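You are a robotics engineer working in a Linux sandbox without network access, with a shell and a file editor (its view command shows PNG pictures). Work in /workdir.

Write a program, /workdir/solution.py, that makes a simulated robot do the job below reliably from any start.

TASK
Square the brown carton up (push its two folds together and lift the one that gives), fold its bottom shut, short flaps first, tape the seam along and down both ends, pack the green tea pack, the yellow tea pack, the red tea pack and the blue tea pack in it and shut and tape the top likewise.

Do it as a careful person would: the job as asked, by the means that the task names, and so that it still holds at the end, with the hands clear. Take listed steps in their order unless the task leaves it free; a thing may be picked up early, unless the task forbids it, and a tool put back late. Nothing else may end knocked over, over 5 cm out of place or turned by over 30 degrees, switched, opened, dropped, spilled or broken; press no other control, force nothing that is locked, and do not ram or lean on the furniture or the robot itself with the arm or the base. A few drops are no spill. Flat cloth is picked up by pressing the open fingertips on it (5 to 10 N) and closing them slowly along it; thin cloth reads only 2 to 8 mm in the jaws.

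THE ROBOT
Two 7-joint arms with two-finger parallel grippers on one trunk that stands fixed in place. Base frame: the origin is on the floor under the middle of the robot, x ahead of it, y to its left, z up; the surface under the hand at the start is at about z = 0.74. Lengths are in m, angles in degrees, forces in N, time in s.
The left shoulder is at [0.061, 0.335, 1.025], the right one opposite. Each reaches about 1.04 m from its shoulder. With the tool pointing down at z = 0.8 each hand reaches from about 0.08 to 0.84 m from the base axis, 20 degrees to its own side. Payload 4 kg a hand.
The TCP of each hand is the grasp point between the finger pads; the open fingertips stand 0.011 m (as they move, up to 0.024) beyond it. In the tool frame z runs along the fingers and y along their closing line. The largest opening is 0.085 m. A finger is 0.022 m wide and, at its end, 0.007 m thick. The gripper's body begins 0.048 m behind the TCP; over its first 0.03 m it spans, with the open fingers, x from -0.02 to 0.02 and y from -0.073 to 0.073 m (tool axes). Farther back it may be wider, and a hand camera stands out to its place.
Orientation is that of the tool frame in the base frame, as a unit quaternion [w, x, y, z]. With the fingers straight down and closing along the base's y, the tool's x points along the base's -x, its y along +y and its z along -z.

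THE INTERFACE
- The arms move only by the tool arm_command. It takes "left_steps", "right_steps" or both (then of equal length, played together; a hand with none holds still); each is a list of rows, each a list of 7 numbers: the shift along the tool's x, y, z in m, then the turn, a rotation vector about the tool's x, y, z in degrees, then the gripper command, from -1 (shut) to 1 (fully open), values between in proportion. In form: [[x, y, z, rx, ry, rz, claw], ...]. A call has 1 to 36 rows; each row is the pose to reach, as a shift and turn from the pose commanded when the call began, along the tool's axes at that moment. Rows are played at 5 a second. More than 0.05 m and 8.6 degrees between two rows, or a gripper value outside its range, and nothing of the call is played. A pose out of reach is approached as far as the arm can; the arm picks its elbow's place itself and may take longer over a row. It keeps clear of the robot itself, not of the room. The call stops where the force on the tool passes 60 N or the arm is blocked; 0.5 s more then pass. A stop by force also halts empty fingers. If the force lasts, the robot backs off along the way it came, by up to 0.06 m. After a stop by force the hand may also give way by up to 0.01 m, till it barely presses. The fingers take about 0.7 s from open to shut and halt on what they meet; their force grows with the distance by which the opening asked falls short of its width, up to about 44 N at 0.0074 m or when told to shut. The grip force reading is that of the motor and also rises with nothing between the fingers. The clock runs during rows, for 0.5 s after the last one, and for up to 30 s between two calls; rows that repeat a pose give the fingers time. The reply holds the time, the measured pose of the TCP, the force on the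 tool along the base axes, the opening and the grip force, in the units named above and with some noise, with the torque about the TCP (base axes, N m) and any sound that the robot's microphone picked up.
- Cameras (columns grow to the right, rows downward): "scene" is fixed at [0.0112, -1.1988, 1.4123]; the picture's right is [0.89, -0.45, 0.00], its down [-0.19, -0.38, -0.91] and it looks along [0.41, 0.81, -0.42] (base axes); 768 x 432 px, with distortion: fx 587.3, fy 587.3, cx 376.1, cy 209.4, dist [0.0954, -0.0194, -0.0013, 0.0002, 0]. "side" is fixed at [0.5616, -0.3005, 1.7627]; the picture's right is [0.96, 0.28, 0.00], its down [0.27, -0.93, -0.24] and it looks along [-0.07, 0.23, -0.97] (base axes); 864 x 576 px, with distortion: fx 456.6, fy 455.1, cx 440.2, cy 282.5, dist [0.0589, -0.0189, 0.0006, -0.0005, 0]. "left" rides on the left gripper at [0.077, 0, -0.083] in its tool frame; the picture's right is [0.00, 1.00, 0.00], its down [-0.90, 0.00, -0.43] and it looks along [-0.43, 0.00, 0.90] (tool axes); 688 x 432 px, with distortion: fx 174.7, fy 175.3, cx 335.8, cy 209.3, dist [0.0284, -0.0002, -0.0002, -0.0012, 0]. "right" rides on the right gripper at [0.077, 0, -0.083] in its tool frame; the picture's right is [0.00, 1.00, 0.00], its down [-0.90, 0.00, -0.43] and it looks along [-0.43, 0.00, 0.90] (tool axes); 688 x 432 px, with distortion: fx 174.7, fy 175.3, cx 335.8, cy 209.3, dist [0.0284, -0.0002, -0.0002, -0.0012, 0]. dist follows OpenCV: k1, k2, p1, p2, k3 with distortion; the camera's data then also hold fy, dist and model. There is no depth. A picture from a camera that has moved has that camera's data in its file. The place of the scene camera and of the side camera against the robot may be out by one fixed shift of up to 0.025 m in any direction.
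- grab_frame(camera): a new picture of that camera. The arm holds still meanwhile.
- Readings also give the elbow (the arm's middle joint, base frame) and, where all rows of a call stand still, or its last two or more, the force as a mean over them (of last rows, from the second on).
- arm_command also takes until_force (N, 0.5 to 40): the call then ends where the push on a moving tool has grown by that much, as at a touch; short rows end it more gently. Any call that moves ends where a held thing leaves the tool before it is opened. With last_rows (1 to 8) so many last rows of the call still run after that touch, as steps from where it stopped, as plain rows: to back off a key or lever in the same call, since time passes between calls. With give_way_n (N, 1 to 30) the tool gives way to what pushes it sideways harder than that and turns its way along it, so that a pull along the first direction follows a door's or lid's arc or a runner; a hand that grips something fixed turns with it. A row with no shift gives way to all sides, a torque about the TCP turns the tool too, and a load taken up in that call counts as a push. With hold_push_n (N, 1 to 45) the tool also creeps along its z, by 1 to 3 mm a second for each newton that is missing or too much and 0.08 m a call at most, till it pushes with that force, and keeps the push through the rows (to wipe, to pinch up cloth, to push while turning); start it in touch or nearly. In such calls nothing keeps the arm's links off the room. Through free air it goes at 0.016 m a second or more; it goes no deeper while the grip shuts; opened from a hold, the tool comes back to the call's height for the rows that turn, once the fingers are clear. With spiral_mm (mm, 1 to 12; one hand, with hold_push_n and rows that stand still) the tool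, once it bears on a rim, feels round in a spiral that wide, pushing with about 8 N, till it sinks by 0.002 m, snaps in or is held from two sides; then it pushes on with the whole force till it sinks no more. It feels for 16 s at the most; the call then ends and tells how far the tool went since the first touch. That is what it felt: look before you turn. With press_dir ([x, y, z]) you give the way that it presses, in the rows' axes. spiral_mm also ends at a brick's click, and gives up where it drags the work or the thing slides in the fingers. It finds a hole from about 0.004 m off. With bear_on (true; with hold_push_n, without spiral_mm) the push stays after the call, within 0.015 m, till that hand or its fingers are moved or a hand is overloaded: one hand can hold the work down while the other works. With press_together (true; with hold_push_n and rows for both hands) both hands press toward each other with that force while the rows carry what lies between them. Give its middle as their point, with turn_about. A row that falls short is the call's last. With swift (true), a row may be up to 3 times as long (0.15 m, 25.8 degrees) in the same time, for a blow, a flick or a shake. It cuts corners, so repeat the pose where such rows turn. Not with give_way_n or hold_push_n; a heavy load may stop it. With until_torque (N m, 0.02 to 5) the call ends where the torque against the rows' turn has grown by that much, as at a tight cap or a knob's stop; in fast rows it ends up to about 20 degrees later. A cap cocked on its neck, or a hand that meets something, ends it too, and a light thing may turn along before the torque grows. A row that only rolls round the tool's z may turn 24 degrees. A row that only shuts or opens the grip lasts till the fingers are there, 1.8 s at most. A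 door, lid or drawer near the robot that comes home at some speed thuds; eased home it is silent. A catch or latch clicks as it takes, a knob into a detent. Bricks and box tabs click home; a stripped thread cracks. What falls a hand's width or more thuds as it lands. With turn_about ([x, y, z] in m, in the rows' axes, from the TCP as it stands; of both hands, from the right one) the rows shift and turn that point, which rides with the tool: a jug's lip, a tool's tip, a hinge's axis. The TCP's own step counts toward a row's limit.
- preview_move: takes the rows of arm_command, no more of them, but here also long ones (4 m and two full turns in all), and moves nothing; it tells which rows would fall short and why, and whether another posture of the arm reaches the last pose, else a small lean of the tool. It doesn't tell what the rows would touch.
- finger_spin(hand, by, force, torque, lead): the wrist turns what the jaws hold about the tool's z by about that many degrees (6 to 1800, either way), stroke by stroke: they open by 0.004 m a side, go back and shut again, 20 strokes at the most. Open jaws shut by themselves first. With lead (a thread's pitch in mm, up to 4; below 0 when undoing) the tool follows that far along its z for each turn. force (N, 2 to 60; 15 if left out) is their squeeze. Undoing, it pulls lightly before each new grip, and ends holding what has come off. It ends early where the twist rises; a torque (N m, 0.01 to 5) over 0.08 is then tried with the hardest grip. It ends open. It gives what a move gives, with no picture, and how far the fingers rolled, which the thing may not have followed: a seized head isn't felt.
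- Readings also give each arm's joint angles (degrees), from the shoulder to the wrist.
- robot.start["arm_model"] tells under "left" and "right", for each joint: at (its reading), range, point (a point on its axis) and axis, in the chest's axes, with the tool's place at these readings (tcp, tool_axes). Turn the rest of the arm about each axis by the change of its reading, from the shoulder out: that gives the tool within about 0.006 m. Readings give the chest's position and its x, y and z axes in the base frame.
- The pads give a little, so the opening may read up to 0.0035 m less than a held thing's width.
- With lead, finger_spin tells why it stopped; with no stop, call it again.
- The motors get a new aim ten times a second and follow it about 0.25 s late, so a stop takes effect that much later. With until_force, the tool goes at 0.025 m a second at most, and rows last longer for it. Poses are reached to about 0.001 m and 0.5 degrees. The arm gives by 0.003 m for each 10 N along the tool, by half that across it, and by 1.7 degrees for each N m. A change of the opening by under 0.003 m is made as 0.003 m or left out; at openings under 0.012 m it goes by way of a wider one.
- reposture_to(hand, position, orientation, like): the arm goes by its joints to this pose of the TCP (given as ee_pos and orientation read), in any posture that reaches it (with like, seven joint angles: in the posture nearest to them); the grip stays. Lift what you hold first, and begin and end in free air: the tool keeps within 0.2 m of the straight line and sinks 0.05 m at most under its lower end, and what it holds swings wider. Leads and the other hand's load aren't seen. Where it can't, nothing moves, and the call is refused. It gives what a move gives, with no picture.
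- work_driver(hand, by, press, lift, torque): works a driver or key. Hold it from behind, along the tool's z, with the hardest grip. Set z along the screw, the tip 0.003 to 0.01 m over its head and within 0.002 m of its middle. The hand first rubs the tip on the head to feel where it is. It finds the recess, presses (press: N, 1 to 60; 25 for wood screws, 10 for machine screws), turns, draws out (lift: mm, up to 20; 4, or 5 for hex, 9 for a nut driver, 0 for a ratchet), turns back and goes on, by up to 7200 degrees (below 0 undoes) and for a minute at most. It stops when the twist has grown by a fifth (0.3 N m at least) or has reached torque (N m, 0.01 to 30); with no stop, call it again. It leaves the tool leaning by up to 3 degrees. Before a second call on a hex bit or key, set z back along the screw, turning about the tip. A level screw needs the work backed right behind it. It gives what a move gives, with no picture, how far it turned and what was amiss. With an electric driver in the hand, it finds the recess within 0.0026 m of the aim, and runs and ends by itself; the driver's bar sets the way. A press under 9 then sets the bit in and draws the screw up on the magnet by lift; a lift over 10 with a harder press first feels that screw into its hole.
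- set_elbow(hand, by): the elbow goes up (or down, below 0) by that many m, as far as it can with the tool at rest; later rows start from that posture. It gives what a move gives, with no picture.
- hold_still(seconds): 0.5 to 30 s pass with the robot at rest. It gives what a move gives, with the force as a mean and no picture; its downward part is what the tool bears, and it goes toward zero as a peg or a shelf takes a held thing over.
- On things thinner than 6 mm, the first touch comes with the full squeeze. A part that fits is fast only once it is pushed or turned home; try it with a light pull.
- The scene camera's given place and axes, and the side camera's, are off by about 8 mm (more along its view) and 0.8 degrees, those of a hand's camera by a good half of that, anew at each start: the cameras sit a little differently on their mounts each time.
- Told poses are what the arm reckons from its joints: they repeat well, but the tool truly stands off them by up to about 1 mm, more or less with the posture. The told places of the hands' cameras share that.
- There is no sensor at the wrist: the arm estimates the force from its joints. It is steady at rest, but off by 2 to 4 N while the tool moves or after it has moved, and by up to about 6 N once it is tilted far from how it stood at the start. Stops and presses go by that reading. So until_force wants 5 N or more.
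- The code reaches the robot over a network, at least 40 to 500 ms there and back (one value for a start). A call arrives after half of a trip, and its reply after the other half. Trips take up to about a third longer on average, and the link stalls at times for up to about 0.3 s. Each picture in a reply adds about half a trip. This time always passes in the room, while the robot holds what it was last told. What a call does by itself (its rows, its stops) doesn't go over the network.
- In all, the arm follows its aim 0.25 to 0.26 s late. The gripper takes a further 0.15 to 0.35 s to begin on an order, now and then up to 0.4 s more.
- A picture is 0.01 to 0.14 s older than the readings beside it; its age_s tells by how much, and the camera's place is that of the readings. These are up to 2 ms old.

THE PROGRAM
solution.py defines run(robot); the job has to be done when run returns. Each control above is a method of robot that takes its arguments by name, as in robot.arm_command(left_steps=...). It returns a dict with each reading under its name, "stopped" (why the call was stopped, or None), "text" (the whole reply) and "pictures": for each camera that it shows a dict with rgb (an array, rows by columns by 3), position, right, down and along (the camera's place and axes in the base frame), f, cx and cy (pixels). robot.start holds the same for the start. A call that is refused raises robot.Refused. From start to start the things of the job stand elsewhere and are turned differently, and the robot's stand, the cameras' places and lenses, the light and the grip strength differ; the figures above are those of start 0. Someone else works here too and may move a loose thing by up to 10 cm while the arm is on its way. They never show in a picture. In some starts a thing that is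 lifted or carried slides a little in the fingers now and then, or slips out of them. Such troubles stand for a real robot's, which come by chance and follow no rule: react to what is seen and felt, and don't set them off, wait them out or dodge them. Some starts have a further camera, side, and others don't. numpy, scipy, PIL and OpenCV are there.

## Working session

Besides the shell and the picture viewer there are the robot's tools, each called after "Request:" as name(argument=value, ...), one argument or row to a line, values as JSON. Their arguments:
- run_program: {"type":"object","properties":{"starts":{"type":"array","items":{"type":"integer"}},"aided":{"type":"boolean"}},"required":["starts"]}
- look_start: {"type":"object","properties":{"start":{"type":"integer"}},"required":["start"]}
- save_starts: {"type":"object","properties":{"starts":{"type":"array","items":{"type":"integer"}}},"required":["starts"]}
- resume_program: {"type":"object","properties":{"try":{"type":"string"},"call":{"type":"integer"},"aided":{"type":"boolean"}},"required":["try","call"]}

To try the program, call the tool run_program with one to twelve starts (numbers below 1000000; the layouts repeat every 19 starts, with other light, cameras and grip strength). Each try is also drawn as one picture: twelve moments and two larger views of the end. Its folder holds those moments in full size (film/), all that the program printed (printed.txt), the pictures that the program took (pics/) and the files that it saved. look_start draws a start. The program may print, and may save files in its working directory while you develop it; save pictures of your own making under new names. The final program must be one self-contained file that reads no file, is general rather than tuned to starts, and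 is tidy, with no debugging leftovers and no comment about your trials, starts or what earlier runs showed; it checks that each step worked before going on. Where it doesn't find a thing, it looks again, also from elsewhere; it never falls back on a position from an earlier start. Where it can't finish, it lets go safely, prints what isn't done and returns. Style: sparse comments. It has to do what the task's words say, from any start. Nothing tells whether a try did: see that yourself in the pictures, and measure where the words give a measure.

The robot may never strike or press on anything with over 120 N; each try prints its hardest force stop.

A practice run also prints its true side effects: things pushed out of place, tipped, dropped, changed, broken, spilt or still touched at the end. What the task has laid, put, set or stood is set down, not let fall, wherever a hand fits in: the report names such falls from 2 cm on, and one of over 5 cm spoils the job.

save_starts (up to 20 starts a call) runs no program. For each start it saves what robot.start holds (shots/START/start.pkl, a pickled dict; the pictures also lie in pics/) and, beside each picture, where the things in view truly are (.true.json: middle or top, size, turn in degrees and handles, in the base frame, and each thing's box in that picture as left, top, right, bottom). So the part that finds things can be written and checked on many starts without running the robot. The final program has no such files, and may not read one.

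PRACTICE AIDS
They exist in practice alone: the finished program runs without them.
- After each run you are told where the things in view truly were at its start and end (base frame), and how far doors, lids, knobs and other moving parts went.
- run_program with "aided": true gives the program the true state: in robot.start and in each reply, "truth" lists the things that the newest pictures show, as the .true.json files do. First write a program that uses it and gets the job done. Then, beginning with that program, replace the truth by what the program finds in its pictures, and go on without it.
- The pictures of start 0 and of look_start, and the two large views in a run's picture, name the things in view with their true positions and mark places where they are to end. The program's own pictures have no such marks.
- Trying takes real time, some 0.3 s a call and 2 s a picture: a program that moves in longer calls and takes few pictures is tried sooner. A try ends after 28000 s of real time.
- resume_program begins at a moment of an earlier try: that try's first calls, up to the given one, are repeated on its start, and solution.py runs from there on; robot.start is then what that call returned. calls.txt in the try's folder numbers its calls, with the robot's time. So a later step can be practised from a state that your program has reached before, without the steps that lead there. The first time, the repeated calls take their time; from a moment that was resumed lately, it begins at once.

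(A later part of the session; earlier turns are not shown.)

```bash
cd /workdir; cat src/taper.py src/bench.py
```

```text
GUN_GRIP = pose((-0.183, 0.031, 0.004), turn(Y, -30) @ aim(-Z, X))
END, TOP = HALF[0] + CARD / 2 + ROLLER, LID + ROLLER

# The roller's x, y and z by the seam, whose x points away from the robot; the gun's lean; its push along x and z.
READY = (0.03, -0.13, 0.035, 25, 0, 0)
TO_FAR_END = [READY, (0.06, -0.11, 0.085, 15, 0, 0), (0.1, 0, 0.09, 10, 0, 0), (END + 0.015, 0, 0.08, 5, 0, 0),
              (END + 0.012, 0, 0.002, 0, 0, 0)]
UP_FAR_END = [(END, 0, 0.002, 0, -9.5, 0), (END, 0, 0.046, 0, -9.5, 0), (END + 0.004, 0, 0.048, 0, 0, 0),
              (END + 0.003, 0, TOP + 0.013, 0, 0, 0), (0.092, 0, TOP + 0.011, -2, 0, 0)]
FAR_HALF = [(0.092, 0, TOP, -2, 0, -5), (0.045, 0, TOP, -6, 0, -5), (0, 0, TOP, -10, 0, -5)]
NEAR_HALF = [(-0.04, 0, TOP, 15, 0, -5), (-0.08, 0, TOP, 40, 0, -8), (-0.097, 0, TOP, 44, 0, -8),
             (-0.1, 0, TOP + 0.005, 46, 0, 0)]
TO_NEAR_END = [(-END - 0.007, 0, TOP + 0.003, 47, 0, 0), (-END - 0.006, 0, 0.044, 48, 0, 0)]
DOWN_NEAR_END = [(-END, 0, 0.042, 48, 10, 0), (-END, 0, -0.004, 48, 11.5, 0)]
CUT = [(-END, 0, -0.004, 25, 8, 0), (-END - 0.02, 0, 0.005, 28, 0, 0), (-END - 0.02, -0.13, 0.03, 25, 0, 0), READY]


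def taping(row, grip, strength=30):
    """The tool pose for a row; the hand goes as far beyond it as the arm and jaws of that strength give."""
    *roller, lean, push_x, push_z = row
    T = pose(roller, turn(Y, -lean) @ np.column_stack([-Z, X, -Y])) @ grip
    force = vec(push_x, 0, push_z)
    shift, twist = (np.interp(strength, (21, 44), give) for give in ((0.00045, 0.00065), (5.3, 3.7)))
    return pose(T[:3, 3] + force * (shift, 0, 0.001), turn(Y, twist * np.cross(roller - T[:3, 3], force)[1]) @ T[:3, :3])


class Taper(Bench):
    """The steps with the tape gun."""

    gun_grip, strength = GUN_GRIP, 30

    def seam(self):
        return self.box.middle() @ level(0, 0, 0, 180)

    def along_seam(self, rows):
        return [self.seam() @ taping(row, self.gun_grip, self.strength) for row in rows]

    def seek_gun(self):
        for shift in (0, -0.1):
            gun, score = sweep_gun(self.look_around(shift=shift), GUN_RESTS, self.things("gun"))
            if score > GUN_SEEN:
                self.gun = gun
                return
        raise Trouble("the tape gun is not to be seen")

    def find_gun(self):
        views, others = self.eyes.look(R), self.things("gun")
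        gun, score = fit_gun(views, self.gun, others=others)
        if score < 1.5 * GUN_SEEN:
            gun, score = fit_gun(views, self.gun, 0.12, 30, others)
        self.gun = gun if score > GUN_SEEN else None
        if self.gun is None:
            raise Trouble("the tape gun is not where it was")

    def gun_way(self, gun):
        """From a place of the gun on the table to where it is held ready."""
        rest, ready = gun @ self.gun_grip, self.along_seam([READY])[0]
        lift = shifted(rest, 0.1 * Z)
        return [rest, lift, pose((0.38, ready[1, 3] - 0.06, TABLE + 0.22), blend(lift, ready, 0.6)[:3, :3]), ready]

    def take_gun(self, plan):
        """Grips the gun at the start of the way that `plan` gives."""
        arms = self.arms
        for _ in range(4):
            before, way = self.gun, plan()
            back = way[0] @ pose(-0.12 * Z)
            arms.begin({R: [arms.above(R, back, self.high()), back] + way}, {R: 0.06})
            self.descend(R, back, "gun")
            self.find_gun()
            if off(before, self.gun) < 0.03:
                break
        way = plan()
        for back in (0.05, 0):
            self.descend(R, way[0] @ pose(-back * Z), "gun", 0.15)
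        arms.grip({R: 0})
        if not 0.017 < arms.gap(R) < 0.036:
            raise Trouble("the fingers missed the tape gun")
        self.strength = arms.squeeze(R)
        return way

    def measure_gun(self):
        """Looks how the gun sits in the fingers; true if it is still there."""
        if self.arms.gap(R) < 0.012:
            return False
        views, tool = self.eyes.look(R), self.arms.at(R)
        gun = tool @ inv(self.gun_grip)
        for reach in ((0.01, 0.001, 0.005, 0, 4, 1), (0.12, 0, 0.02, 0, 50, 0)):
            M, score = search(views, gun_solids(gun), pose(tool[:3, 3], aim(np.cross(gun[:3, 0], tool[:3, 1]), gun[:3, 0])), reach)
            if score > GUN_SEEN:
                self.gun_grip = inv(M @ gun) @ tool
                break
        return True

    def check_gun(self):
        if not self.measure_gun():
            raise Trouble("the tape gun slipped out of the fingers")
        shift, angle = apart(self.gun_grip, GUN_GRIP)
        if shift > 0.016 or angle > 13:
            raise Trouble("the tape gun slid in the fingers")

    def lay_gun(self):
        """Puts the gun back where it lay at first."""
        arms, self.gun = self.arms, self.room.gun
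        if self.measure_gun():
            rest, *way = self.gun_way(self.gun)
            gun = arms.aim[R] @ inv(self.gun_grip)
            if (inv(self.seam()) @ gun)[1, 3] > -0.12:
                clear = shifted(arms.aim[R], max(0, self.high() - 0.06 - gun[2, 3]) * Z)
                arms.move({R: [clear, raised(way[-1], clear[2, 3])]}, slack=0.05)
            arms.move({R: way[::-1] + [shifted(rest, 0.04 * Z)]}, slack=0.05)
        self.release_gun()

    def release_gun(self):
        if not self.measure_gun():
            self.gun = None
            return
        arms, rest = self.arms, self.gun @ self.gun_grip
        arms.move({R: shifted(rest, 0.01 * Z)})
        arms.move({R: shifted(rest, -0.003 * Z)}, until_force=7)
        arms.grip({R: 0.06})
        arms.move({R: rest @ pose(-0.08 * Z)})

    def gun_astray(self):
        shift, angle = apart(self.gun @ GUN_MIDDLE, self.room.gun @ GUN_MIDDLE)
        return shift > 0.03 or angle > 15 or self.gun[2, 2] < 0.995

    def right_gun(self):
        """Takes the gun back to its place. If it has fallen over, it is tipped a quarter turn toward its side plate."""
        def plan():
            rest = self.gun @ self.gun_grip
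            return [rest, arms.above(R, rest, self.high())]

        arms, home = self.arms, self.room.gun @ GUN_MIDDLE
        roll = 90 * round(bearing(self.gun[2, 2::-1]) / 90)
        spot = GUN_GRIP[:3, 3] * (1, 1, 0) - 0.027 * bool(roll) * X
        tilts = list(itertools.product((0, 12, -12, 24, -24), (0, 15, -15)))
        grips = [pose(spot, turn(X, askew - roll) @ turn(Y, lean) @ GUN_GRIP[:3, :3]) for askew, lean in tilts]
        costs = [self.lack(self.gun @ grip, "gun", 0.06) + 0.2 * np.abs(tilt).sum() for grip, tilt in zip(grips, tilts)]
        best = self.easiest(R, [[self.gun @ grip] for grip in grips], costs)
        self.park(L)
        self.gun_grip = grips[best]
        arms.move({R: self.take_gun(plan)}, 0.1)
        self.gun_grip = about(spot, X, -tilts[best][0]) @ grips[best]
        yaws, rest = range(-180, 180, 30), turn(X, roll / 3 if abs(roll) < 180 else -105)
        goals = [gun_lying(*home[:2, 3], bearing(home[:, 0]) + yaw, rest) for yaw in yaws]
        costs = [self.lack(G @ self.gun_grip, "gun", 0.06) + 0.03 * abs(yaw) + 8 * abs(sind(yaw)) for G, yaw in zip(goals, yaws)]
        self.gun = goals[self.easiest(R, [[G @ self.gun_grip] for G in goals], costs)]
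        self.hover({R: [self.gun @ self.gun_grip]})
        self.release_gun()
        self.gun = None
        self.rise(R)

    def stroke(self, rows, speed):
        way = [self.arms.aim[R]] + self.along_seam(rows)
        for i, T in enumerate(way[1:], 1):
            self.arms.move({R: T}, speed, 20)
            if self.arms.gap(R) > 0.0285:
                self.arms.move({R: way[i - 1::-1]}, speed, 20)
                raise Trouble("the gun's roller caught")
            if self.arms.gap(R) < 0.012:
                raise Trouble("the tape gun slipped out of the fingers")

    def tape(self):
        """Runs one strip up the far end, along the seam and down the near end."""
        arms = self.arms

        def hold(z):
            return self.seam() @ tool_at((-0.07, 0, LID + z), leaning(-X, 12, -1), (0.011, 0, tip(0.075)))

        def brace(z, out=0.0):
            return self.seam() @ tool_at((0.02, 0.045 + out, LID + z), leaning(Y, 45), (-0.011, 0, tip(0.075)))

        def plan():
            strip = TO_FAR_END + UP_FAR_END + FAR_HALF + NEAR_HALF + TO_NEAR_END + DOWN_NEAR_END + CUT
            return self.gun_way(self.gun) + self.along_seam(strip) + self.gun_way(self.room.gun)[::-1]

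        self.park(R)
        self.approach(lambda: {L: [hold(0), hold(0.05), brace(0.05, 0.06), brace(0)]}, {L: 0.075})
        arms.move({L: hold(0.06)})
        arms.move({L: hold(-0.018)}, 0.05)
        self.gun_grip = GUN_GRIP
        self.take_gun(plan)
        try:
            arms.move({R: self.gun_way(self.gun)[1:]})
            self.check_gun()
            arms.move({R: self.along_seam(TO_FAR_END)})
            self.check_gun()
            self.stroke(UP_FAR_END, 0.04)
            self.check_gun()
            self.stroke(FAR_HALF, 0.05)
            arms.move({L: hold(0.03)}, 0.06)
            arms.move({L: [shifted(hold(0.05), 0.14 * self.seam()[:3, 1]), brace(0.05, 0.1)]})
            self.stroke(NEAR_HALF, 0.05)
            arms.move({L: [brace(0.05), brace(0.01)]})
            arms.move({L: [brace(-0.015), shifted(brace(-0.015), -0.004 * self.seam()[:3, 0])]}, 0.04)
            self.check_gun()
            self.stroke(TO_NEAR_END + DOWN_NEAR_END, 0.035)
            arms.move({R: self.along_seam(CUT)}, 0.08, 20)
            self.expect(flaps=SHUT)
        except Trouble:
            arms.move({R: shifted(arms.aim[R], 0.02 * unit(arms.at(R)[:3, 3] - arms.aim[R][:3, 3] + 0.002 * Z))})
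            raise
        finally:
            self.rise(L)
            self.lay_gun()
        self.rise(R)
        self.inspect()

    def inspect(self):
        B = self.box.middle()
        self.arms.begin({L: [B @ pose((-0.12, -0.05, LID + 0.09), aim((0, 0.3, -1), -X))],
                         R: [B @ pose((0.12, 0.05, LID + 0.09), aim((0, -0.2, -1), X))]}, {L: OPEN, R: OPEN})
        views = self.eyes.look()
        self.rise()
        if not self.match_box(views) or self.box.flaps != SHUT:
            raise Trouble("the flaps did not stay shut")
        if not all(tape_shown(views, self.box)):
            raise Trouble("the tape did not stick all along")
        self.box = self.earlier = self.box.but(wall=90, taped=True)


BOX_SEEN, PACK_SEEN, GUN_SEEN = 0.16, 0.16, 0.25
OUTLOOKS = ((0.47, 0.18, 0.35, 0, 0, 0), (0.45, 0.22, 0.3, 80, 0.1, 0.6), (0.48, 0.3, 0.35, 170, 0.45, 0),
            (0.44, 0.22, 0.3, 225, 0, 0), (0.48, 0.14, 0.3, 160, 0.4, 0.2))


class Bench:
    """What is known of the things on the table, and the looks and moves that all steps share."""

    def __init__(self, robot):
        self.arms = Arms(robot)
        self.eyes = Eyes(robot, self.arms)
        self.box = self.earlier = Box(0.48, -0.2, -90)
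        self.gun = self.room = None
        self.packs, self.stowed = {}, {}

    def named(self, *but):
        packs = self.packs | {colour: self.box.middle() @ T for colour, T in self.stowed.items()}
        solids = {colour: pack_solids(colour, T) for colour, T in packs.items()}
        solids["gun"] = [] if self.gun is None else gun_solids(self.gun)
        solids["carton"] = [] if "carton" in but else box_solids(self.box)
        return {name: some for name, some in solids.items() if name not in but}

    def things(self, *but):
        return [solid for some in self.named(*but).values() for solid in some]

    def packing(self):
        return self.box.sealed and len(self.stowed) < len(COLOURS)

    def look_around(self, outlooks=OUTLOOKS[:3], shift=0.0):
        views = []
        for x, y, z, spin, ahead, inward in outlooks:
            self.arms.begin({h: [pose((x, shift - 0.15 - s * y, max(TABLE + z, self.high() + 0.03)),
                                      aim((ahead, s * inward, -1), turn(Z, -s * spin) @ -X))] for h, s in SIDES},
                            {L: OPEN, R: OPEN})
            views += self.eyes.look()
        return views

    def expect(self, **changes):
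        """Notes what a step should have made of the carton; the next look tells whether it did."""
        self.earlier, self.box = self.box, self.box.but(**changes)

    def match_box(self, views, reach=0.125, spin=15, held=()):
        others = [*self.things("carton"), *held]
        box, score = sweep_box(views, self.box, reach, spin, others)
        variants = [self.earlier]
        if box.lying and not box.sealed:
            variants += [self.box.sheared(wall) for wall in (2, 12, 24, 38, 54, 70, 86)]
        elif not box.lying and not box.taped and not self.packing():
            variants += [self.box.but(flaps=flaps) for flaps in (UNFOLDED, (45, 45, 0, 0), FOLDED, SHUT)]
        box, _ = best_of([(box, 1.1 * score)] + [fit_box(views, b, 0.04, spin, others) for b in variants if b != self.box])
        box, score = fit_box(views, box, 0.005, 2, others) if self.packing() else fit_shape(views, box, others)
        if score > BOX_SEEN:
            self.box = self.earlier = box
        return score > BOX_SEEN

    def follow_things(self, views):
        """Notes where a pack or the gun has gone, if the views show its place empty."""
        def shown(solids, name):
            match = Match(views, solids, self.things(name))
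            return match.score(slack=1)[0] if match.count > 30 else math.nan

        for colour, T in self.packs.items():
            if shown(pack_solids(colour, T), colour) < 0.1:
                found, score = sweep_pack(views, colour, RESTS, self.things(colour))
                if score and shown(pack_solids(colour, found), colour) > 0.33:
                    self.packs[colour] = found
        if self.gun is not None and shown(gun_solids(self.gun), "gun") < 0.15:
            found, _ = fit_gun(views, self.gun, 0.11, 25, self.things("gun"))
            if shown(gun_solids(found), "gun") > 0.36:
                self.gun = found

    def find_box(self):
        views = self.eyes.look()
        if self.match_box(views):
            return self.follow_things(views)
        for shift in (0, -0.08):
            if self.match_box(self.look_around(shift=shift), 0.28, 60):
                raise Trouble("the carton was not where it had been left")
        raise Trouble("the carton is not to be seen")

    def high(self):
        """A height at which the hands pass over the carton."""
        return max(TABLE + 0.2, self.box.middle()[2, 3] + (0.14 if self.box.lying else 0.18))

    def framed(self, h, way):
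        """The way with a pose over its start and one over its end."""
        return [self.arms.above(h, way[0], self.high()), *way, self.arms.above(h, way[-1], self.high())]

    def hover(self, ways, gaps=None):
        self.arms.begin({h: self.framed(h, w) for h, w in ways.items()}, gaps)

    def rise(self, *hands):
        self.arms.move({h: self.arms.above(h, self.arms.aim[h], self.high()) for h in hands or (L, R)}, slack=0.05)

    def approach(self, plan, gaps):
        """Hovers over the ways that `plan` gives for the carton, till a look finds it still there."""
        step = self.next_step()
        for _ in range(4):
            before = self.box
            self.hover(plan(), gaps)
            self.find_box()
            if self.next_step() != step:
                raise Trouble("things are not as the last step should have left them")
            if off(before.middle(), self.box.middle()) < 0.035:
                return plan()
        raise Trouble("the carton does not stay in one place")

    def lack(self, T, name, gap=OPEN):
        """By how many mm the hand lacks room at that pose by the thing named, and just before it."""
        balls = np.vstack([hand_balls(at, gap) for at in (T, T @ pose(-0.04 * Z), shifted(T, 0.06 * Z))])
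        return 1000 * max(0, 0.003 - clearance(balls, self.things(name) + self.room.leaflet()))

    def descend(self, h, T, name, speed=0.2):
        """Goes down to that pose, by touch if there is little room."""
        if self.lack(T, name, self.arms.gap(h)) < 6:
            self.arms.move({h: T}, speed)
        elif self.arms.move({h: T}, until_force=10):
            raise Trouble("the hand has no room")

    def easiest(self, h, ways, costs=None):
        """The number of the first way that the arm follows with ease and at no cost, else of the best."""
        best, number = -math.inf, 0
        for cost, i in sorted(zip(costs or [0] * len(ways), itertools.count()))[:90]:
            if 12 - cost > best:
                merit = min(12, self.arms.posture(h, self.framed(h, ways[i]))[0])
                merit += 3 * min(0, merit - 3) - cost
                if merit > best:
                    best, number = merit, i
        return number

    def park(self, h):
        y = self.room.packs + 0.5 if h == L else self.box.y - 0.2
        self.arms.begin({h: [pose((0.4, y, TABLE + 0.33), aim(-Z, X))]})
```

```bash
cd /workdir; cat src/see.py src/room.py src/shapes.py dev/wrap.py; cat dev/gd.py
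```

```text
GUN_MIDDLE = pose((-0.165, 0.04, 0))
GUN_RESTS = [turn(Y, pitch) @ turn(X, roll) for roll, pitch in ((0, 0), (180, 0), (90, -7), (-90, -22))]


def best_of(found):
    return max(found, key=lambda f: f[1], default=(None, 0))


def placed(box, M):
    x, y, _ = carry(M, (box.x, box.y, 0))
    return box.but(x=x, y=y, yaw=box.yaw + bearing(M[:, 0]))


def fit_box(views, box, reach=0.025, spin=10, others=()):
    M, score = search(views, box_solids(box), box.middle(), (reach, reach, 0, 0, 0, spin), others)
    return placed(box, M), score


def sweep_box(views, box, reach, spin, others=()):
    """Looks for the carton within that distance. A fit counts for more the more of it is in sight."""
    def evidence(found):
        near = found[0].near(vars(box), reach, 180)
        return near * found[1] * math.sqrt(Match(views, box_solids(found[0]), others).count)

    tiles = [tile for tile in lattice((reach, reach), (0.1, 0.1)) if np.linalg.norm(tile) < reach + 0.03]
    return max((fit_box(views, box.but(x=box.x + x, y=box.y + y), 0.05, spin, others) for x, y in tiles), key=evidence)


def fit_flap(views, box, i, others):
    def evidence(variant):
        solids = box_solids(variant)
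        match = Match(views, [solids.pop(3 * i + 1)], [*solids, *others])
        return (match.score()[0] - 0.15) * math.sqrt(match.count) - 0.01 * abs(variant.flaps[i] - box.flaps[i])
    return max((box.but(flaps=(*box.flaps[:i], a, *box.flaps[i + 1:])) for a in range(-12, 91, 3)), key=evidence)


def fit_shape(views, box, others=()):
    """Refines the angles of the walls and of the flaps that are free."""
    if not box.sealed and not box.taped:
        for step in (3, 1):
            box = max((box.sheared(max(2, box.wall + step * k)) for k in range(-2, 3)),
                      key=lambda b: Match(views, box_solids(b), others).score(slack=step // 3)[0])
    if not box.lying and box.flaps != SHUT:
        for i in (2, 3, 0, 1):
            if i > 1 or max(box.flaps[2:]) < 20:
                box = fit_flap(views, box, i, others)
    return fit_box(views, box, 0.005, 2, others)


def tape_shown(views, box):
    """Whether the seam's middle is more orange than the card beside it, all along and down both ends."""
    F, solids, end = box.frame(), box_solids(box), HALF[0] + CARD / 2 + 0.001

    def warmth(view, x, z, ys):
        pts = carry(F, [(x, s * y, z) for y in ys for s in (1, -1)])
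        shown = view.shows(pts)
        for shape, T in solids:
            shown &= ~shape.hides(carry(inv(T), view.T[:3, 3]), carry(inv(T), pts))
        if shown.mean() < 0.5:
            return math.nan
        red, _, blue = np.median(view.sample(pts[shown]), 0) + 3.0
        return math.log(red / blue)

    track = [(x, LID + 0.001) for x in np.linspace(-0.092, 0.092, 10)]
    track += [(s * end, z) for s in (1, -1) for z in (0.008, 0.024, 0.04)]
    return [any(warmth(view, x, z, np.linspace(0.002, 0.014, 4)) - warmth(view, x, z, np.linspace(0.036, 0.058, 6)) > 0.18
                for view in views) for x, z in track]


def fit_pack(views, colour, T, reach=0.02, spin=45, others=()):
    M, score = search(views, pack_solids(colour, T), pose(T[:3, 3]), (reach, reach, 0, 0, 0, spin), others)
    return M @ T, score


def sweep_pack(views, colour, rests, others=()):
    return best_of(fit_pack(views, colour, resting(x, y, yaw, rest), 0.03, others=others)
                   for rest in rests for x, y, _ in spots(views, colour, 2 * extent(rest)[2], 5) for yaw in (0, 90))


def sweep_inside(views, colour, box, others):
    """Looks for a pack on the carton's floor and on top of the packs in it."""
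    return best_of(fit_pack(views, colour, resting(x, y, yaw, rest, TABLE + 2 * CARD + under), 0.045, others=others)
                   for x, y, _ in carry(box.middle(), (-0.035 * X, 0.035 * X))
                   for rest in RESTS for yaw in (0, 90) for under in (0, PACK[2]))


def or_tilted(views, colour, found, others):
    """What was found, or a pack that leans on something there if that fits clearly better."""
    T, score = found
    tilted, _ = best_of(fit_pack(views, colour, resting(*T[:2, 3], yaw, rest, TABLE + CARD), 0.025, others=others)
                        for rest in TILTS for yaw in (0, 90, 180, 270))
    choices = [(T, 1.25 * score)]
    for start in (T, tilted):
        M, score = search(views, pack_solids(colour, start), pose(start[:3, 3]), (0.004, 0.004, 0.015, 10, 10, 5), others)
        choices.append((M @ start, score))
    T, score = best_of(choices)
    return T, score / 1.25


def track_pack(colour, first, F, view, T, tool):
    """Follows the print and outline of a pack from F in the first view to near T, where the tool holds it."""
    def detail(shot, P):
        layers = np.dstack([8 * np.log(shot.rgb.mean(2, dtype=np.float32) + 14), 6 * shot.hue(colour)])
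        blur = 0.0009 * shot.K[0, 0] / math.dist(shot.T[:3, 3], P[:3, 3])
        wide = cv2.GaussianBlur(layers, (0, 0), 2.5 * blur)
        return np.tanh(cv2.GaussianBlur(layers, (0, 0), blur) - wide)

    def marks(shot, image, poses):
        values = np.array([shot.sample(carry(P, pts), image)[used] for P in poses])
        return values / (np.linalg.norm(values, axis=1, keepdims=True) + 1e-9)

    def ranked(start, reach, size):
        poses = moves_about(tool, lattice(reach, np.repeat((size, 1500 * size), 3))) @ start
        likeness = marks(view, now, poses) @ known
        return [(poses[k], likeness[k]) for k in np.argsort(-likeness)[:30]]

    def refined(found):
        for size in (0.0012, 0.0012, 0.0006, 0.0003):
            found = ranked(found[0], size * vec(1, 1, 1, 0, 1500, 0), size)[0]
        return found

    rays = np.random.default_rng(0).uniform(-1, 1, (3000, 3))
    rays /= np.abs(rays).max(1, keepdims=True)
    normals = np.trunc(rays)
    pts = np.where(normals, normals, 1.12 * rays) * PACK / 2
    pts = pts[np.all([shot.shows(carry(P, pts)) & (((carry(inv(P), shot.T[:3, 3]) - pts) * normals).sum(1) > 0.015)
                      for shot, P in ((first, F), (view, T))], 0)]
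    used = np.column_stack([np.median(np.abs(pts) / PACK, 1) < 0.46, np.full(len(pts), True)])
    known, now = marks(first, detail(first, F), [F])[0], detail(view, T)
    found = map(refined, [(T, 0)] + ranked(T, (0.02, 0, 0.024, 0, 36, 0), 0.002))
    return best_of([(T, 0.25)] + [(P, likeness - 2.5 * off(P, T)) for P, likeness in found])


def fit_gun(views, T, reach=0.02, spin=10, others=()):
    M, score = search(views, gun_solids(T), pose((T @ GUN_MIDDLE)[:3, 3]), (reach, reach, 0, 0, 0, spin), others)
    return M @ T, score


def gun_lying(x, y, yaw, rest):
    """The gun on the table, with its middle over that place; its side plate stands out beyond the roll."""
    T = level(x, y, 0, yaw) @ pose(rot=rest) @ inv(GUN_MIDDLE)
    hull = np.vstack([carry(P, shape.corners) for shape, P in gun_solids(np.eye(4))]) * (1, 1, 1.137)
    return shifted(T, (TABLE - carry(T, hull)[:, 2].min()) * Z)


def sweep_gun(views, rests, others=()):
    T, score = best_of(fit_gun(views, gun_lying(x, y, yaw, rest), 0.08, 45, others)
                       for x, y, _ in spots(views, "red", 0.04, 5) for yaw in (0, 90, 180, 270) for rest in rests)
    if score and len(rests) > 1:
        M, better = search(views, gun_solids(T), T @ GUN_MIDDLE, (0.004, 0.008, 0.008, 8, 5, 5), others)
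        return (M @ T, better) if better > 1.15 * score else (T, score)
    return T, score


def votes(views, hue, grid):
    """For each point, the share of the views showing it in which it has that colour."""
    shown = np.array([view.shows(grid) for view in views])
    return (shown * [view.sample(grid, view.hue(hue)) for view in views]).sum(0) / (shown.sum(0) + 0.5)


def spots(views, hue, height, count):
    """The likeliest places on the table for a thing whose top has that colour and height."""
    grid = table_grid(0.008)
    share = ndimage.gaussian_filter(votes(views, hue, grid + height * Z) ** 2, 2)
    share -= ndimage.gaussian_filter(share, 6)
    peaks = (share == ndimage.maximum_filter(share, 11)) & (share > 0.01)
    return grid[peaks][np.argsort(-share[peaks])[:count]]


def left_side(gun):
    return max(carry(T, shape.corners)[:, 1].max() for shape, T in gun_solids(gun))


def border(wood, F, reach, half):
    """The frame near F that has bare wood on its +x side and none on the other, all along its y."""
    line = np.array([[(x, y, 0, 1) for y in np.linspace(-half, half, 50)] for x in (0.007, -0.007)])
    for span, step in ((reach, (0.008, 0.03, 2)), ((0.008, 0.03 * bool(reach[1]), 2), (0.002, 0.01, 0.4))):
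        frames = np.array([F @ level(x, y, 0, yaw) for x, y, yaw in lattice(span, step)])
        inner, outer = (wood(frames @ pts.T) for pts in line)
        F = frames[(inner - outer).mean(1).argmax()]
    return F


class Room:
    """Where there is room to work: on the table, before the leaflet, between the packs and the gun."""

    def __init__(self, views, packs, gun, shoulder):
        def wood(pts):
            return pick(share, *((pts[:, k] - grid[0, 0, k]) / 0.005 for k in (1, 0)))

        grid = table_grid(0.005)
        share = votes(views, "brown", grid).astype(np.float32)
        self.front = border(wood, level(0.3, -0.3, TABLE, 0), (0.23, 0, 22), 0.4)
        self.end = border(wood, self.front @ level(0.3, 0.55, 0, -90), (0.3, 0, 0), 0.28)
        self.foot = border(wood, self.front @ level(0.4, 0.15, 0, 180), (0.16, 0.27, 26), 0.21)
        self.packs = max(-0.075, min(T[1, 3] for T in packs) - 0.04)
        self.gun, self.shoulder = gun, shoulder

    def edge(self, y):
        return self.front[0, 3] + (y - self.front[1, 3]) * self.front[0, 1] / self.front[1, 1]

    def inland(self, x, y):
        """How far a place lies from the table's edges."""
        return min(carry(inv(F), (x, y, TABLE))[0] for F in (self.front, self.end))

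    def leaflet(self):
        return [(block(0.1, 0.5, 0.3), self.foot @ pose(rot=turn(Y, -26)) @ pose((-0.05, 0, 0.15)))]

    def work_place(self):
        y = np.clip(left_side(self.gun) + 0.215, self.packs - 0.27, self.packs - 0.215)
        return dict(x=max(0.43, self.edge(y) + 0.12), y=y, yaw=-98)

    def tape_place(self):
        """Here the seam points at the right shoulder, so that one pull lays the whole strip."""
        y = min(self.packs - 0.15, -0.2)
        x = max(0.415, self.edge(y) + 0.13)
        out = vec(x, y) - self.shoulder[:2]
        return dict(x=x, y=y, yaw=bearing(out) + np.interp(np.linalg.norm(out), (0.33, 0.52), (14, -6)) - 180)


# Middle and spread of the hue, and the least saturation.
HUES = {"green": (115, 45, 0.28), "yellow": (47, 11, 0.58), "red": (4, 13, 0.42), "blue": (222, 25, 0.2),
        "brown": (32, 16, 0.15)}


class Prism:
    """A convex solid about its middle, with points along its edges and on its faces."""

    def __init__(self, outline, height, hue):
        n = len(outline)
        low, high = (np.column_stack([outline, np.full(n, z * height / 2)]) for z in (-1, 1))
        normals = np.array([unit(np.cross(low[i] - low[i - 1], Z)) for i in range(n)] + [-Z, Z])
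        self.planes = np.column_stack([normals, -(normals * np.vstack([low, low[0], high[0]])).sum(1)])
        rows = []
        for i in range(n):
            for a, b, faces, rounded in ((low[i - 1], low[i], (i, n), 0), (high[i - 1], high[i], (i, n + 1), 0),
                                         (low[i], high[i], (i, (i + 1) % n), n > 8)):
                count = round(np.linalg.norm(b - a) / 0.0075)
                rows += [(*(a + (b - a) * (k + 0.5) / count), *unit(b - a), *faces, rounded) for k in range(count)]
        if hue:
            for face, ring in enumerate([np.array([low[i - 1], low[i], high[i], high[i - 1]]) for i in range(n)] + [low, high]):
                if np.linalg.norm(np.diff(ring, axis=0), axis=1).min() > 0.005:
                    spots = np.vstack([ring, (ring + np.roll(ring, 1, 0)) / 2])[::1 + 2 * (n > 8)]
                    rows += [(*(0.3 * ring.mean(0) + 0.7 * p), 0, 0, 0, face, face, 0) for p in spots]
        rows = np.array(rows)
        self.points, self.ways, self.faces, self.rounded = rows[:, :3], rows[:, 3:6], rows[:, 6:8].astype(int), rows[:, 8] > 0
        self.corners, self.hue = np.vstack([low, high]), hue

    def facing(self, eye):
        front = (self.planes @ np.append(eye, 1) > 0)[self.faces]
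        return front.any(1) & ~(front.all(1) & self.rounded)

    def hides(self, eye, pts):
        start = pts @ self.planes[:, :3].T + self.planes[:, 3] - 0.0002
        rate = (eye - pts) @ self.planes[:, :3].T + 1e-12
        t = -start / rate
        return np.where(rate < 0, t, 0).max(1) < np.where(rate > 0, t, 1).min(1)


@functools.cache
def block(x, y, z, hue=None):
    return Prism(np.array([(-x, -y), (x, -y), (x, y), (-x, y)]) / 2, z, hue)


@functools.cache
def drum(radius, height, hue=None):
    return Prism([(radius * cosd(a), radius * sind(a)) for a in range(0, 360, 15 if radius > 0.02 else 30)], height, hue)


def box_solids(box):
    solids, F = [], box.frame()
    along, out = vec(cosd(box.wall), sind(box.wall), 0), vec(sind(box.wall), -cosd(box.wall), 0)
    for i, angle in enumerate(box.flaps):
        k, s = i // 2, (-1, 1)[i % 2]
        middle = s * (WIDE * along + CARD * Y if k else LONG * X + CARD * out) / 2
        W = F @ level(*middle, bearing(s * (Y if k else out)))
        solids.append((block(CARD, (WIDE, LONG)[k], 2 * HINGE[k], "brown"), W))
        for end, a in ((W, angle), (W @ pose(rot=np.diag((1, -1, -1))), 90 * box.sealed)):
            solids.append((block(CARD, (WIDE, LONG)[k] - SLOT, FLAP, "brown"),
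                           end @ pose(HINGE[k] * Z, turn(Y, -a)) @ pose(FLAP / 2 * Z)))
    return solids


def gun_solids(T):
    return [(shape, T @ pose(p)) for shape, p in (
        (block(0.128, 0.02, 0.028, "red"), (-0.229, 0.031, 0)),
        (drum(0.054, 0.047), (-0.105, 0.0595, 0)),
        (drum(0.0375, 0.049, "red"), (-0.105, 0.0595, 0)),
        (drum(ROLLER, 0.051), (0, 0, 0)))]


def pack_solids(colour, T):
    return [(block(*PACK, colour), T)]


def clearance(balls, solids):
    return min((((carry(inv(T), balls[:, :3]) @ shape.planes[:, :3].T + shape.planes[:, 3]).max(1) - balls[:, 3]).min()
                for shape, T in solids), default=1)


def seen(view, solids, others=()):
    """Of each solid, which of its points the view shows."""
    eye = view.T[:3, 3]
    shown = np.concatenate([shape.facing(carry(inv(T), eye)) for shape, T in solids])
    pts = np.vstack([carry(T, shape.points) for shape, T in solids])
    shown[shown] = view.shows(pts[shown])
    owner = np.repeat(np.arange(len(solids)), [len(shape.points) for shape, _ in solids])
    for i, (shape, T) in enumerate((*solids, *others)):
        k = shown & (owner != i)
        shown[k] = ~shape.hides(carry(inv(T), eye), carry(inv(T), pts[k]))
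    return shown


# ---------------- development wrapper ----------------
import pickle, base64, builtins, traceback, time, sys
_log = open('log.txt', 'w', buffering=1)
def log(*a, **k):
    builtins.print(*a, **k, file=_log)
np.set_printoptions(precision=4, suppress=True, linewidth=170)

def true_box(truth, guess):
    t = {x["name"]: x for x in truth}
    walls = [x["now"] if "back" not in k else 180 - x["now"] for k, x in t.items() if k.endswith("wall")]
    if not walls:
        return None
    th = walls[0]
    u, n = vec(cosd(th), sind(th), 0), vec(sind(th), -cosd(th), 0)
    mid = {"front": -0.07 * u - Y * CARD / 2, "back": 0.07 * u + Y * CARD / 2, "left": -0.1 * X - n * CARD / 2, "right": 0.1 * X + n * CARD / 2}
    A, B, ang = [], [], {}
    for k, x in t.items():
        w = k.split()
        if k == "brown carton":
            A.append(mid["front"]); B.append(x["centre"])
        elif k.endswith("wall"):
            A.append(mid[w[2]]); B.append(x["centre"])
        elif k.endswith("flap"):
            A.append(mid[w[2]] + Z * HINGE[w[2] not in (L, R)] * (-1 if w[3] == "top" else 1)); B.append(x["pivot"]); ang[w[2], w[3]] = x["now"]
    A, B = np.array(A), np.array(B)
    if len(A) < 4:
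        return None
    rot = Rot.align_vectors(B - B.mean(0), A - A.mean(0))[0].as_matrix()
    T = pose(B.mean(0) - rot @ A.mean(0), rot)
    names = [(s, "top") for s in ("left", "right", "back", "front")] if guess.sealed else [(s, "bottom") for s in ("left", "right", "front", "back")]
    b = guess.but(x=T[0, 3], y=T[1, 3], yaw=guess.yaw + wrap(bearing(T[:3, 0]) - guess.yaw), wall=180 - th if guess.sealed else th, flaps=tuple(ang.get(k, f) for k, f in zip(names, guess.flaps)))
    b.off = apart(b.frame(), T @ pose(rot=turn(X, 180 * guess.sealed)))
    b.other = [v for k, v in ang.items() if k not in names]
    return b

def say_box(b):
    if b is None:
        return "-"
    s = "%.3f %.3f y%.1f w%.1f f[%s]" % (b.x, b.y, b.yaw, b.wall, " ".join("%.0f" % f for f in b.flaps))
    if hasattr(b, "off"):
        if b.off[0] > 0.002 or b.off[1] > 1.5:
            s += " off %.0fmm %.0fd" % (1000 * b.off[0], b.off[1])
        if any(abs(v - 90 * b.sealed) > 4 for v in b.other):
            s += " other %s" % np.round(b.other)
    return s

class Spy:
    def __init__(self, robot, calls):
        self.robot, self.calls, self.start, self.Refused = robot, calls, dict(robot.start), robot.Refused
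        self.truth, self.job, self.known, self.dropped = [], None, set(), set()
    def __getattr__(self, name):
        def call(**k):
            job = self.job
            if DEV.get("drop") and "right_steps" in k and [sys._getframe(i).f_code.co_name for i in (2, 3)] == ["begin", "stow"] and job.holds(R) and len(job.stowed) not in self.dropped:
                self.dropped.add(len(job.stowed))
                rows = k["right_steps"][:31]
                first = int(np.random.default_rng(self.calls + DEV["drop"]).uniform(DEV.get("from", 0.45), 1) * len(rows)) - 1
                k["right_steps"] = rows[:first] + [r[:6] + [1.0] for r in rows[first:] + rows[-1:] * 2] + rows[-1:] * 3
                log("~ BUMP drop at", first, "of", len(rows))
            if DEV.get("gundrop") and "right_steps" in k and sys._getframe(2).f_code.co_name == "tape" and job.arms.gap(R) > 0.015 and job.arms.opening[R] == 0 and job.arms.at(R)[2, 3] < 0.79:
                rows = k["right_steps"][:30]
                first = int(DEV["gundrop"].pop(0) * len(rows)) - 1
                k["right_steps"] = rows[:first] + [rows[first][:6] + [0.2]] * 3 + [rows[first]] * 3 + rows[first:]
                log("~ BUMP gun drop at", first, "of", len(rows))
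            try:
                r = getattr(self.robot, name)(**k)
            except self.Refused as e:
                log("REFUSED", name, str(e)[:200], np.round(k.get("like", 0)), [np.degrees(self.job.arms.joints(h)).round() for h in (L, R)])
                raise
            self.calls += 1
            if self.calls > DEV.get("stop", 9999):
                raise SystemError("stop")
            arms = self.job.arms
            f, where = sys._getframe(1), ""
            while f and not where:
                if f.f_locals.get("self") is self.job and f.f_code.co_name not in ("hover", "rise", "move", "stroke"):
                    where = "%s:%d" % (f.f_code.co_name, f.f_lineno - f.f_code.co_firstlineno)
                f = f.f_back
            if name == "grab_frame":
                self.truth = self.truth + (r.get("truth") or [])
                p = dict(r["pictures"][k["camera"]], truth=r.get("truth"), cam=k["camera"], step=self.step,
                         joints={h: arms.joints(h) for h in (L, R)}, hands={h: arms.at(h) for h in (L, R)}, gaps={h: arms.gap(h) for h in (L, R)},
                         guess=self.job.box and dataclasses.asdict(self.job.box), gun=self.job.gun, mount=self.job.eyes.mount.get(k["camera"]))
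                pickle.dump(p, open("v%03d.pkl" % self.calls, "wb"))
                return r
            self.truth = []
            if name == "hold_still" and k["seconds"] < 1 and "heard" not in r["text"]:
                return r
            s = "%d [%.0f] %s" % (self.calls, r["clock"], where + ("" if name == "arm_command" else " " + name))
            for h in (L, R):
                if h + "_steps" in k or k.get("hand") == h or name == "hold_still":
                    e = ""
                    if h + "_steps" in k:
                        e = 1000 * (np.array(r[h + "_ee_pos"]) - carry(arms.aim[h], k[h + "_steps"][-1][:3]))
                        e = "e%d,%d,%d " % tuple(e.round()) if np.abs(e).max() > 1.5 else ""
                    s += " %s:%sF%d,%d,%d g%.1f" % (h[0].upper(), e, *np.round(r[h + "_wrist_force"]), 1000 * r[h + "_finger_gap"])
                    s += " s%d" % r[h + "_grasp_force"] if sys._getframe(2).f_code.co_name == "grip" else ""
                    m = arms.chain[h].margin(np.radians(r[h + "_joint angles"]))
                    s += " m%d" % m if m < 6 else ""
                    s += " %s->%s" % (np.degrees(arms.joints(h)).astype(int), np.array(r[h + "_joint angles"]).astype(int)) if name == "reposture_to" else ""
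            if r.get("truth") and self.job.box:
                s += " | " + say_box(true_box(r["truth"], self.job.box))
            for l in r["text"].split("\n"):
                if not l.startswith(("left_", "right_", "chest", "clock", "stops so")) and "allow a turn" not in l and l.strip():
                    s += " >" + l[:130]
            log(s)
            now = {(t["name"][-4:].strip(), *np.round(t["centre"], 3).tolist(), round(t["yaw"])) for t in r.get("truth") or [] if t["name"].endswith(("pack", "gun", "leaflet")) and abs(t["centre"][2] - 0.787) > 0.002}
            for n in now:
                meant = {"pack": ("stow", "clear_way", "probe"), "gun": ("tape", "probe", "right_gun")}.get(n[0], ()) + ("survey",)
                known = [k for k in self.known if k[0] == n[0]]
                if self.step.split()[1] not in meant and known and not any(math.dist(n[1:4], k[1:4]) < 0.004 for k in known):
                    log("~ BUMP", n)
            self.known |= now
            return r
        return call

def true_gun(truth):
    for t in truth:
        if t["name"].endswith("tape gun"):
            return level(*t["centre"][:2], 0.769, t["yaw"]) @ pose((0.141, -0.05, 0))

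def true_packs(truth):
    return list({tuple(t["centre"]): t for t in truth if t["name"].endswith("tea pack")}.values())

def pack_err(T):
    t = min(true_packs(SPY[0].truth), key=lambda q: math.dist(q["centre"], T[:3, 3]), default=None)
    return "" if t is None else "err %.1fmm %.1f" % (1000 * math.dist(t["centre"], T[:3, 3]), math.degrees(math.acos(min(1, abs(T[2, 2])))) - abs(wrap(t.get("tilt", 0), 180)))

class Aided(Job):
    def attempt(self, step):
        spy = self.arms.robot
        pickle.dump(freeze(self), open("state%03d.pkl" % spy.calls, "wb"))
        spy.step = "%d %s" % (spy.steps, step.__name__)
        if spy.steps > DEV.get("last", 999) or DEV.get("until") and eval(DEV["until"], dict(job=self, box=self.box, step=step.__name__)):
            raise SystemError("last")
        spy.steps += 1
        log("==", spy.step, "call", spy.calls, "cpu %.0f" % time.process_time())
        def noted():
            try:
                step()
            except Trouble as t:
                log("!!", step.__name__, t)
                spy.troubles += 1
                if spy.troubles > DEV.get("troubles", 99):
                    raise SystemError("troubles")
                raise
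        noted.__name__ = step.__name__
        Job.attempt(self, noted)
        if step == self.survey and self.room:
            log("~ room %.2f end %.2f foot %.2f packs %.3f" % (self.room.front[0, 3], self.room.end[1, 3], self.room.foot[0, 3], self.room.packs), "gun", self.gun is not None and (self.gun @ GUN_MIDDLE)[:2, 3].round(3), self.gun is not None and round(bearing(self.gun[:, 0])),
                *["%s %.2f,%.2f" % (c[0], *p[:2, 3]) for c, p in self.packs.items()])
    def match_box(self, *a, **k):
        r = Job.match_box(self, *a, **k)
        note_box((self.box, LAST[0]))
        return r
    def seek_gun(self):
        Job.seek_gun(self)
        log("~ FOUND gun", (self.gun @ GUN_MIDDLE)[:3, 3].round(3), self.gun[2, :3].round(2), round(bearing(self.gun[:, 0])))
    def measure_gun(self):
        r = Job.measure_gun(self)
        log("~ held gun", r, "%.2f" % LAST[0], (1000 * (self.gun_grip - GUN_GRIP)[:3, 3]).round(1), np.degrees(rotvec((self.gun_grip @ inv(GUN_GRIP))[:3, :3])).round(1))
        return r
    def measure_pack(self, h, colour):
        grip = self.grip
        views = Job.measure_pack(self, h, colour)
        r = self.grip
        log("~ held pack", colour, "%.2f" % LAST[0], (1000 * (r - grip)[:3, 3]).round(1), np.degrees(rotvec((r @ inv(grip))[:3, :3])).round(1))
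        return views
    def find_gun(self):
        Job.find_gun(self)
        t = true_gun(SPY[0].truth)
        log("~ gun %.2f" % LAST[0], "" if t is None else "err %.1fmm %.1f" % tuple(np.multiply(apart(t @ GUN_MIDDLE, self.gun @ GUN_MIDDLE), (1000, 1))))
    def find_pack(self, h, colour):
        T = Job.find_pack(self, h, colour)
        log("~ pack", colour, "%.2f" % LAST[0], pack_err(T))
        return T
    def seek_pack(self, colour):
        Job.seek_pack(self, colour)
        T = self.packs[colour]
        log("~ FOUND", colour, T[:3, 3].round(3), np.abs(T[2, :3]).round(2), "in" * bool(self.inside(T)), pack_err(T))
    def settle(self, colour):
        T = inv(self.box.middle()) @ self.packs[colour]
        log("~ stowed %.2f" % LAST[0], (1000 * T[:3, 3]).round(), (1000 * extent(T)).round(), pack_err(self.packs[colour]).replace("err", "e"))
        Job.settle(self, colour)
    def follow_things(self, views):
        packs, gun = dict(self.packs), self.gun
        Job.follow_things(self, views)
        for c, p in packs.items():
            if self.packs[c] is not p:
                log("~ MOVED", c, p[:3, 3].round(3), self.packs[c][:3, 3].round(3), pack_err(self.packs[c]))
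        if gun is not self.gun:
            log("~ MOVED gun", (gun @ GUN_MIDDLE)[:2, 3], (self.gun @ GUN_MIDDLE)[:2, 3])
    def easiest(self, h, ways, costs=None):
        i = Job.easiest(self, h, ways, costs)
        if costs and len(ways) > 1 and costs[i] > 0.5:
            log("~ easiest", h, i, "of", len(ways), "cost %.1f least %.1f" % (costs[i], min(costs)))
        return i

LAST, SPY = [0], [None]
def spied(name, after):
    plain = globals()[name]
    def f(*a, **k):
        r = plain(*a, **k)
        after(r, *a)
        return r
    globals()[name] = f
def note_box(r):
    b, t = r[0], true_box(SPY[0].truth, r[0])
    E = None if t is None else inv(t.middle()) @ b.middle()
    log("~ box %.2f" % r[1], say_box(b), "LS"[b.sealed] if b.lying else "", "" if t is None else "err %.1f %.1f y%.1f w%.1f" % (*1000 * E[:2, 3], bearing(E[:, 0]), b.wall - t.wall))
spied("search", lambda r, *a: LAST.__setitem__(0, r[1]))
spied("track_pack", lambda r, *a: LAST.__setitem__(0, r[1]))
spied("tape_shown", lambda r, *a: log("~ tape", "".join(".#"[x] for x in r)))
spied("sweep_pack", lambda r, v, c, *a: log("~ sweep", c, "%.2f" % r[1]))
spied("sweep_inside", lambda r, v, c, *a: log("~ inside", c, "%.2f" % r[1]))
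spied("or_tilted", lambda r, v, c, *a: log("~ tilted", c, "%.2f" % r[1]))
spied("sweep_gun", lambda r, *a: log("~ sweep gun %.2f" % r[1]))

def plain(v):
    if dataclasses.is_dataclass(v) or isinstance(v, Room):
        return {"class": type(v).__name__, "vars": plain(vars(v))}
    return {k: plain(x) for k, x in v.items()} if isinstance(v, dict) else v
def alive(v):
    if isinstance(v, dict) and v.get("class") == "Pack":
        return resting(v["vars"]["x"], v["vars"]["y"], v["vars"]["yaw"])
    if isinstance(v, dict) and "class" in v:
        o = object.__new__(globals()[v["class"]]); vars(o).update(alive(v["vars"]))
        return o
    return {k: alive(x) for k, x in v.items()} if isinstance(v, dict) else v
def freeze(job):
    spy = job.arms.robot
    return dict(d=plain({k: v for k, v in vars(job).items() if k not in ("arms", "eyes")}), aim=job.arms.aim, opening=job.arms.opening,
                mount=job.eyes.mount, model=spy.start["arm_model"], calls=spy.calls, steps=spy.steps)

def run(robot):
    state = pickle.loads(base64.b64decode(DEV["state"])) if DEV.get("state") else None
    spy = SPY[0] = Spy(robot, state["calls"] if state else 0)
    spy.steps, spy.troubles, spy.step = state["steps"] if state else 0, 0, "99 probe"
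    if state:
        spy.start["arm_model"] = state["model"]
    job = spy.job = Aided(spy)
    if state:
        vars(job).update(alive(state["d"]))
        job.eyes.mount, job.arms.aim, job.arms.opening = state["mount"], state["aim"], state["opening"]
        if max(off(job.arms.at(h), T) for h, T in state["aim"].items()) > 0.02:
            return log("DIVERGED")
    try:
        if DEV.get("probe"):
            job.tries = 0
            probe(job)
        else:
            job.work()
            job.let_go()
        log("END", job.undone())
    except SystemError as e:
        log("STOP", e)
    except Exception:
        log("CRASH", traceback.format_exc()[-700:])


def probe(job):
    while DEV["gundrop"]:
        job.attempt(job.tape)
        views = job.look_around()
        log("~ truth", [(t["centre"], t["yaw"], t.get("tilt"), t["size"]) for t in SPY[0].truth if "gun" in t["name"]][:1])
        job.gun, score = sweep_gun(views, GUN_RESTS, job.things("gun"))
        if score < 0.35:
            break
```

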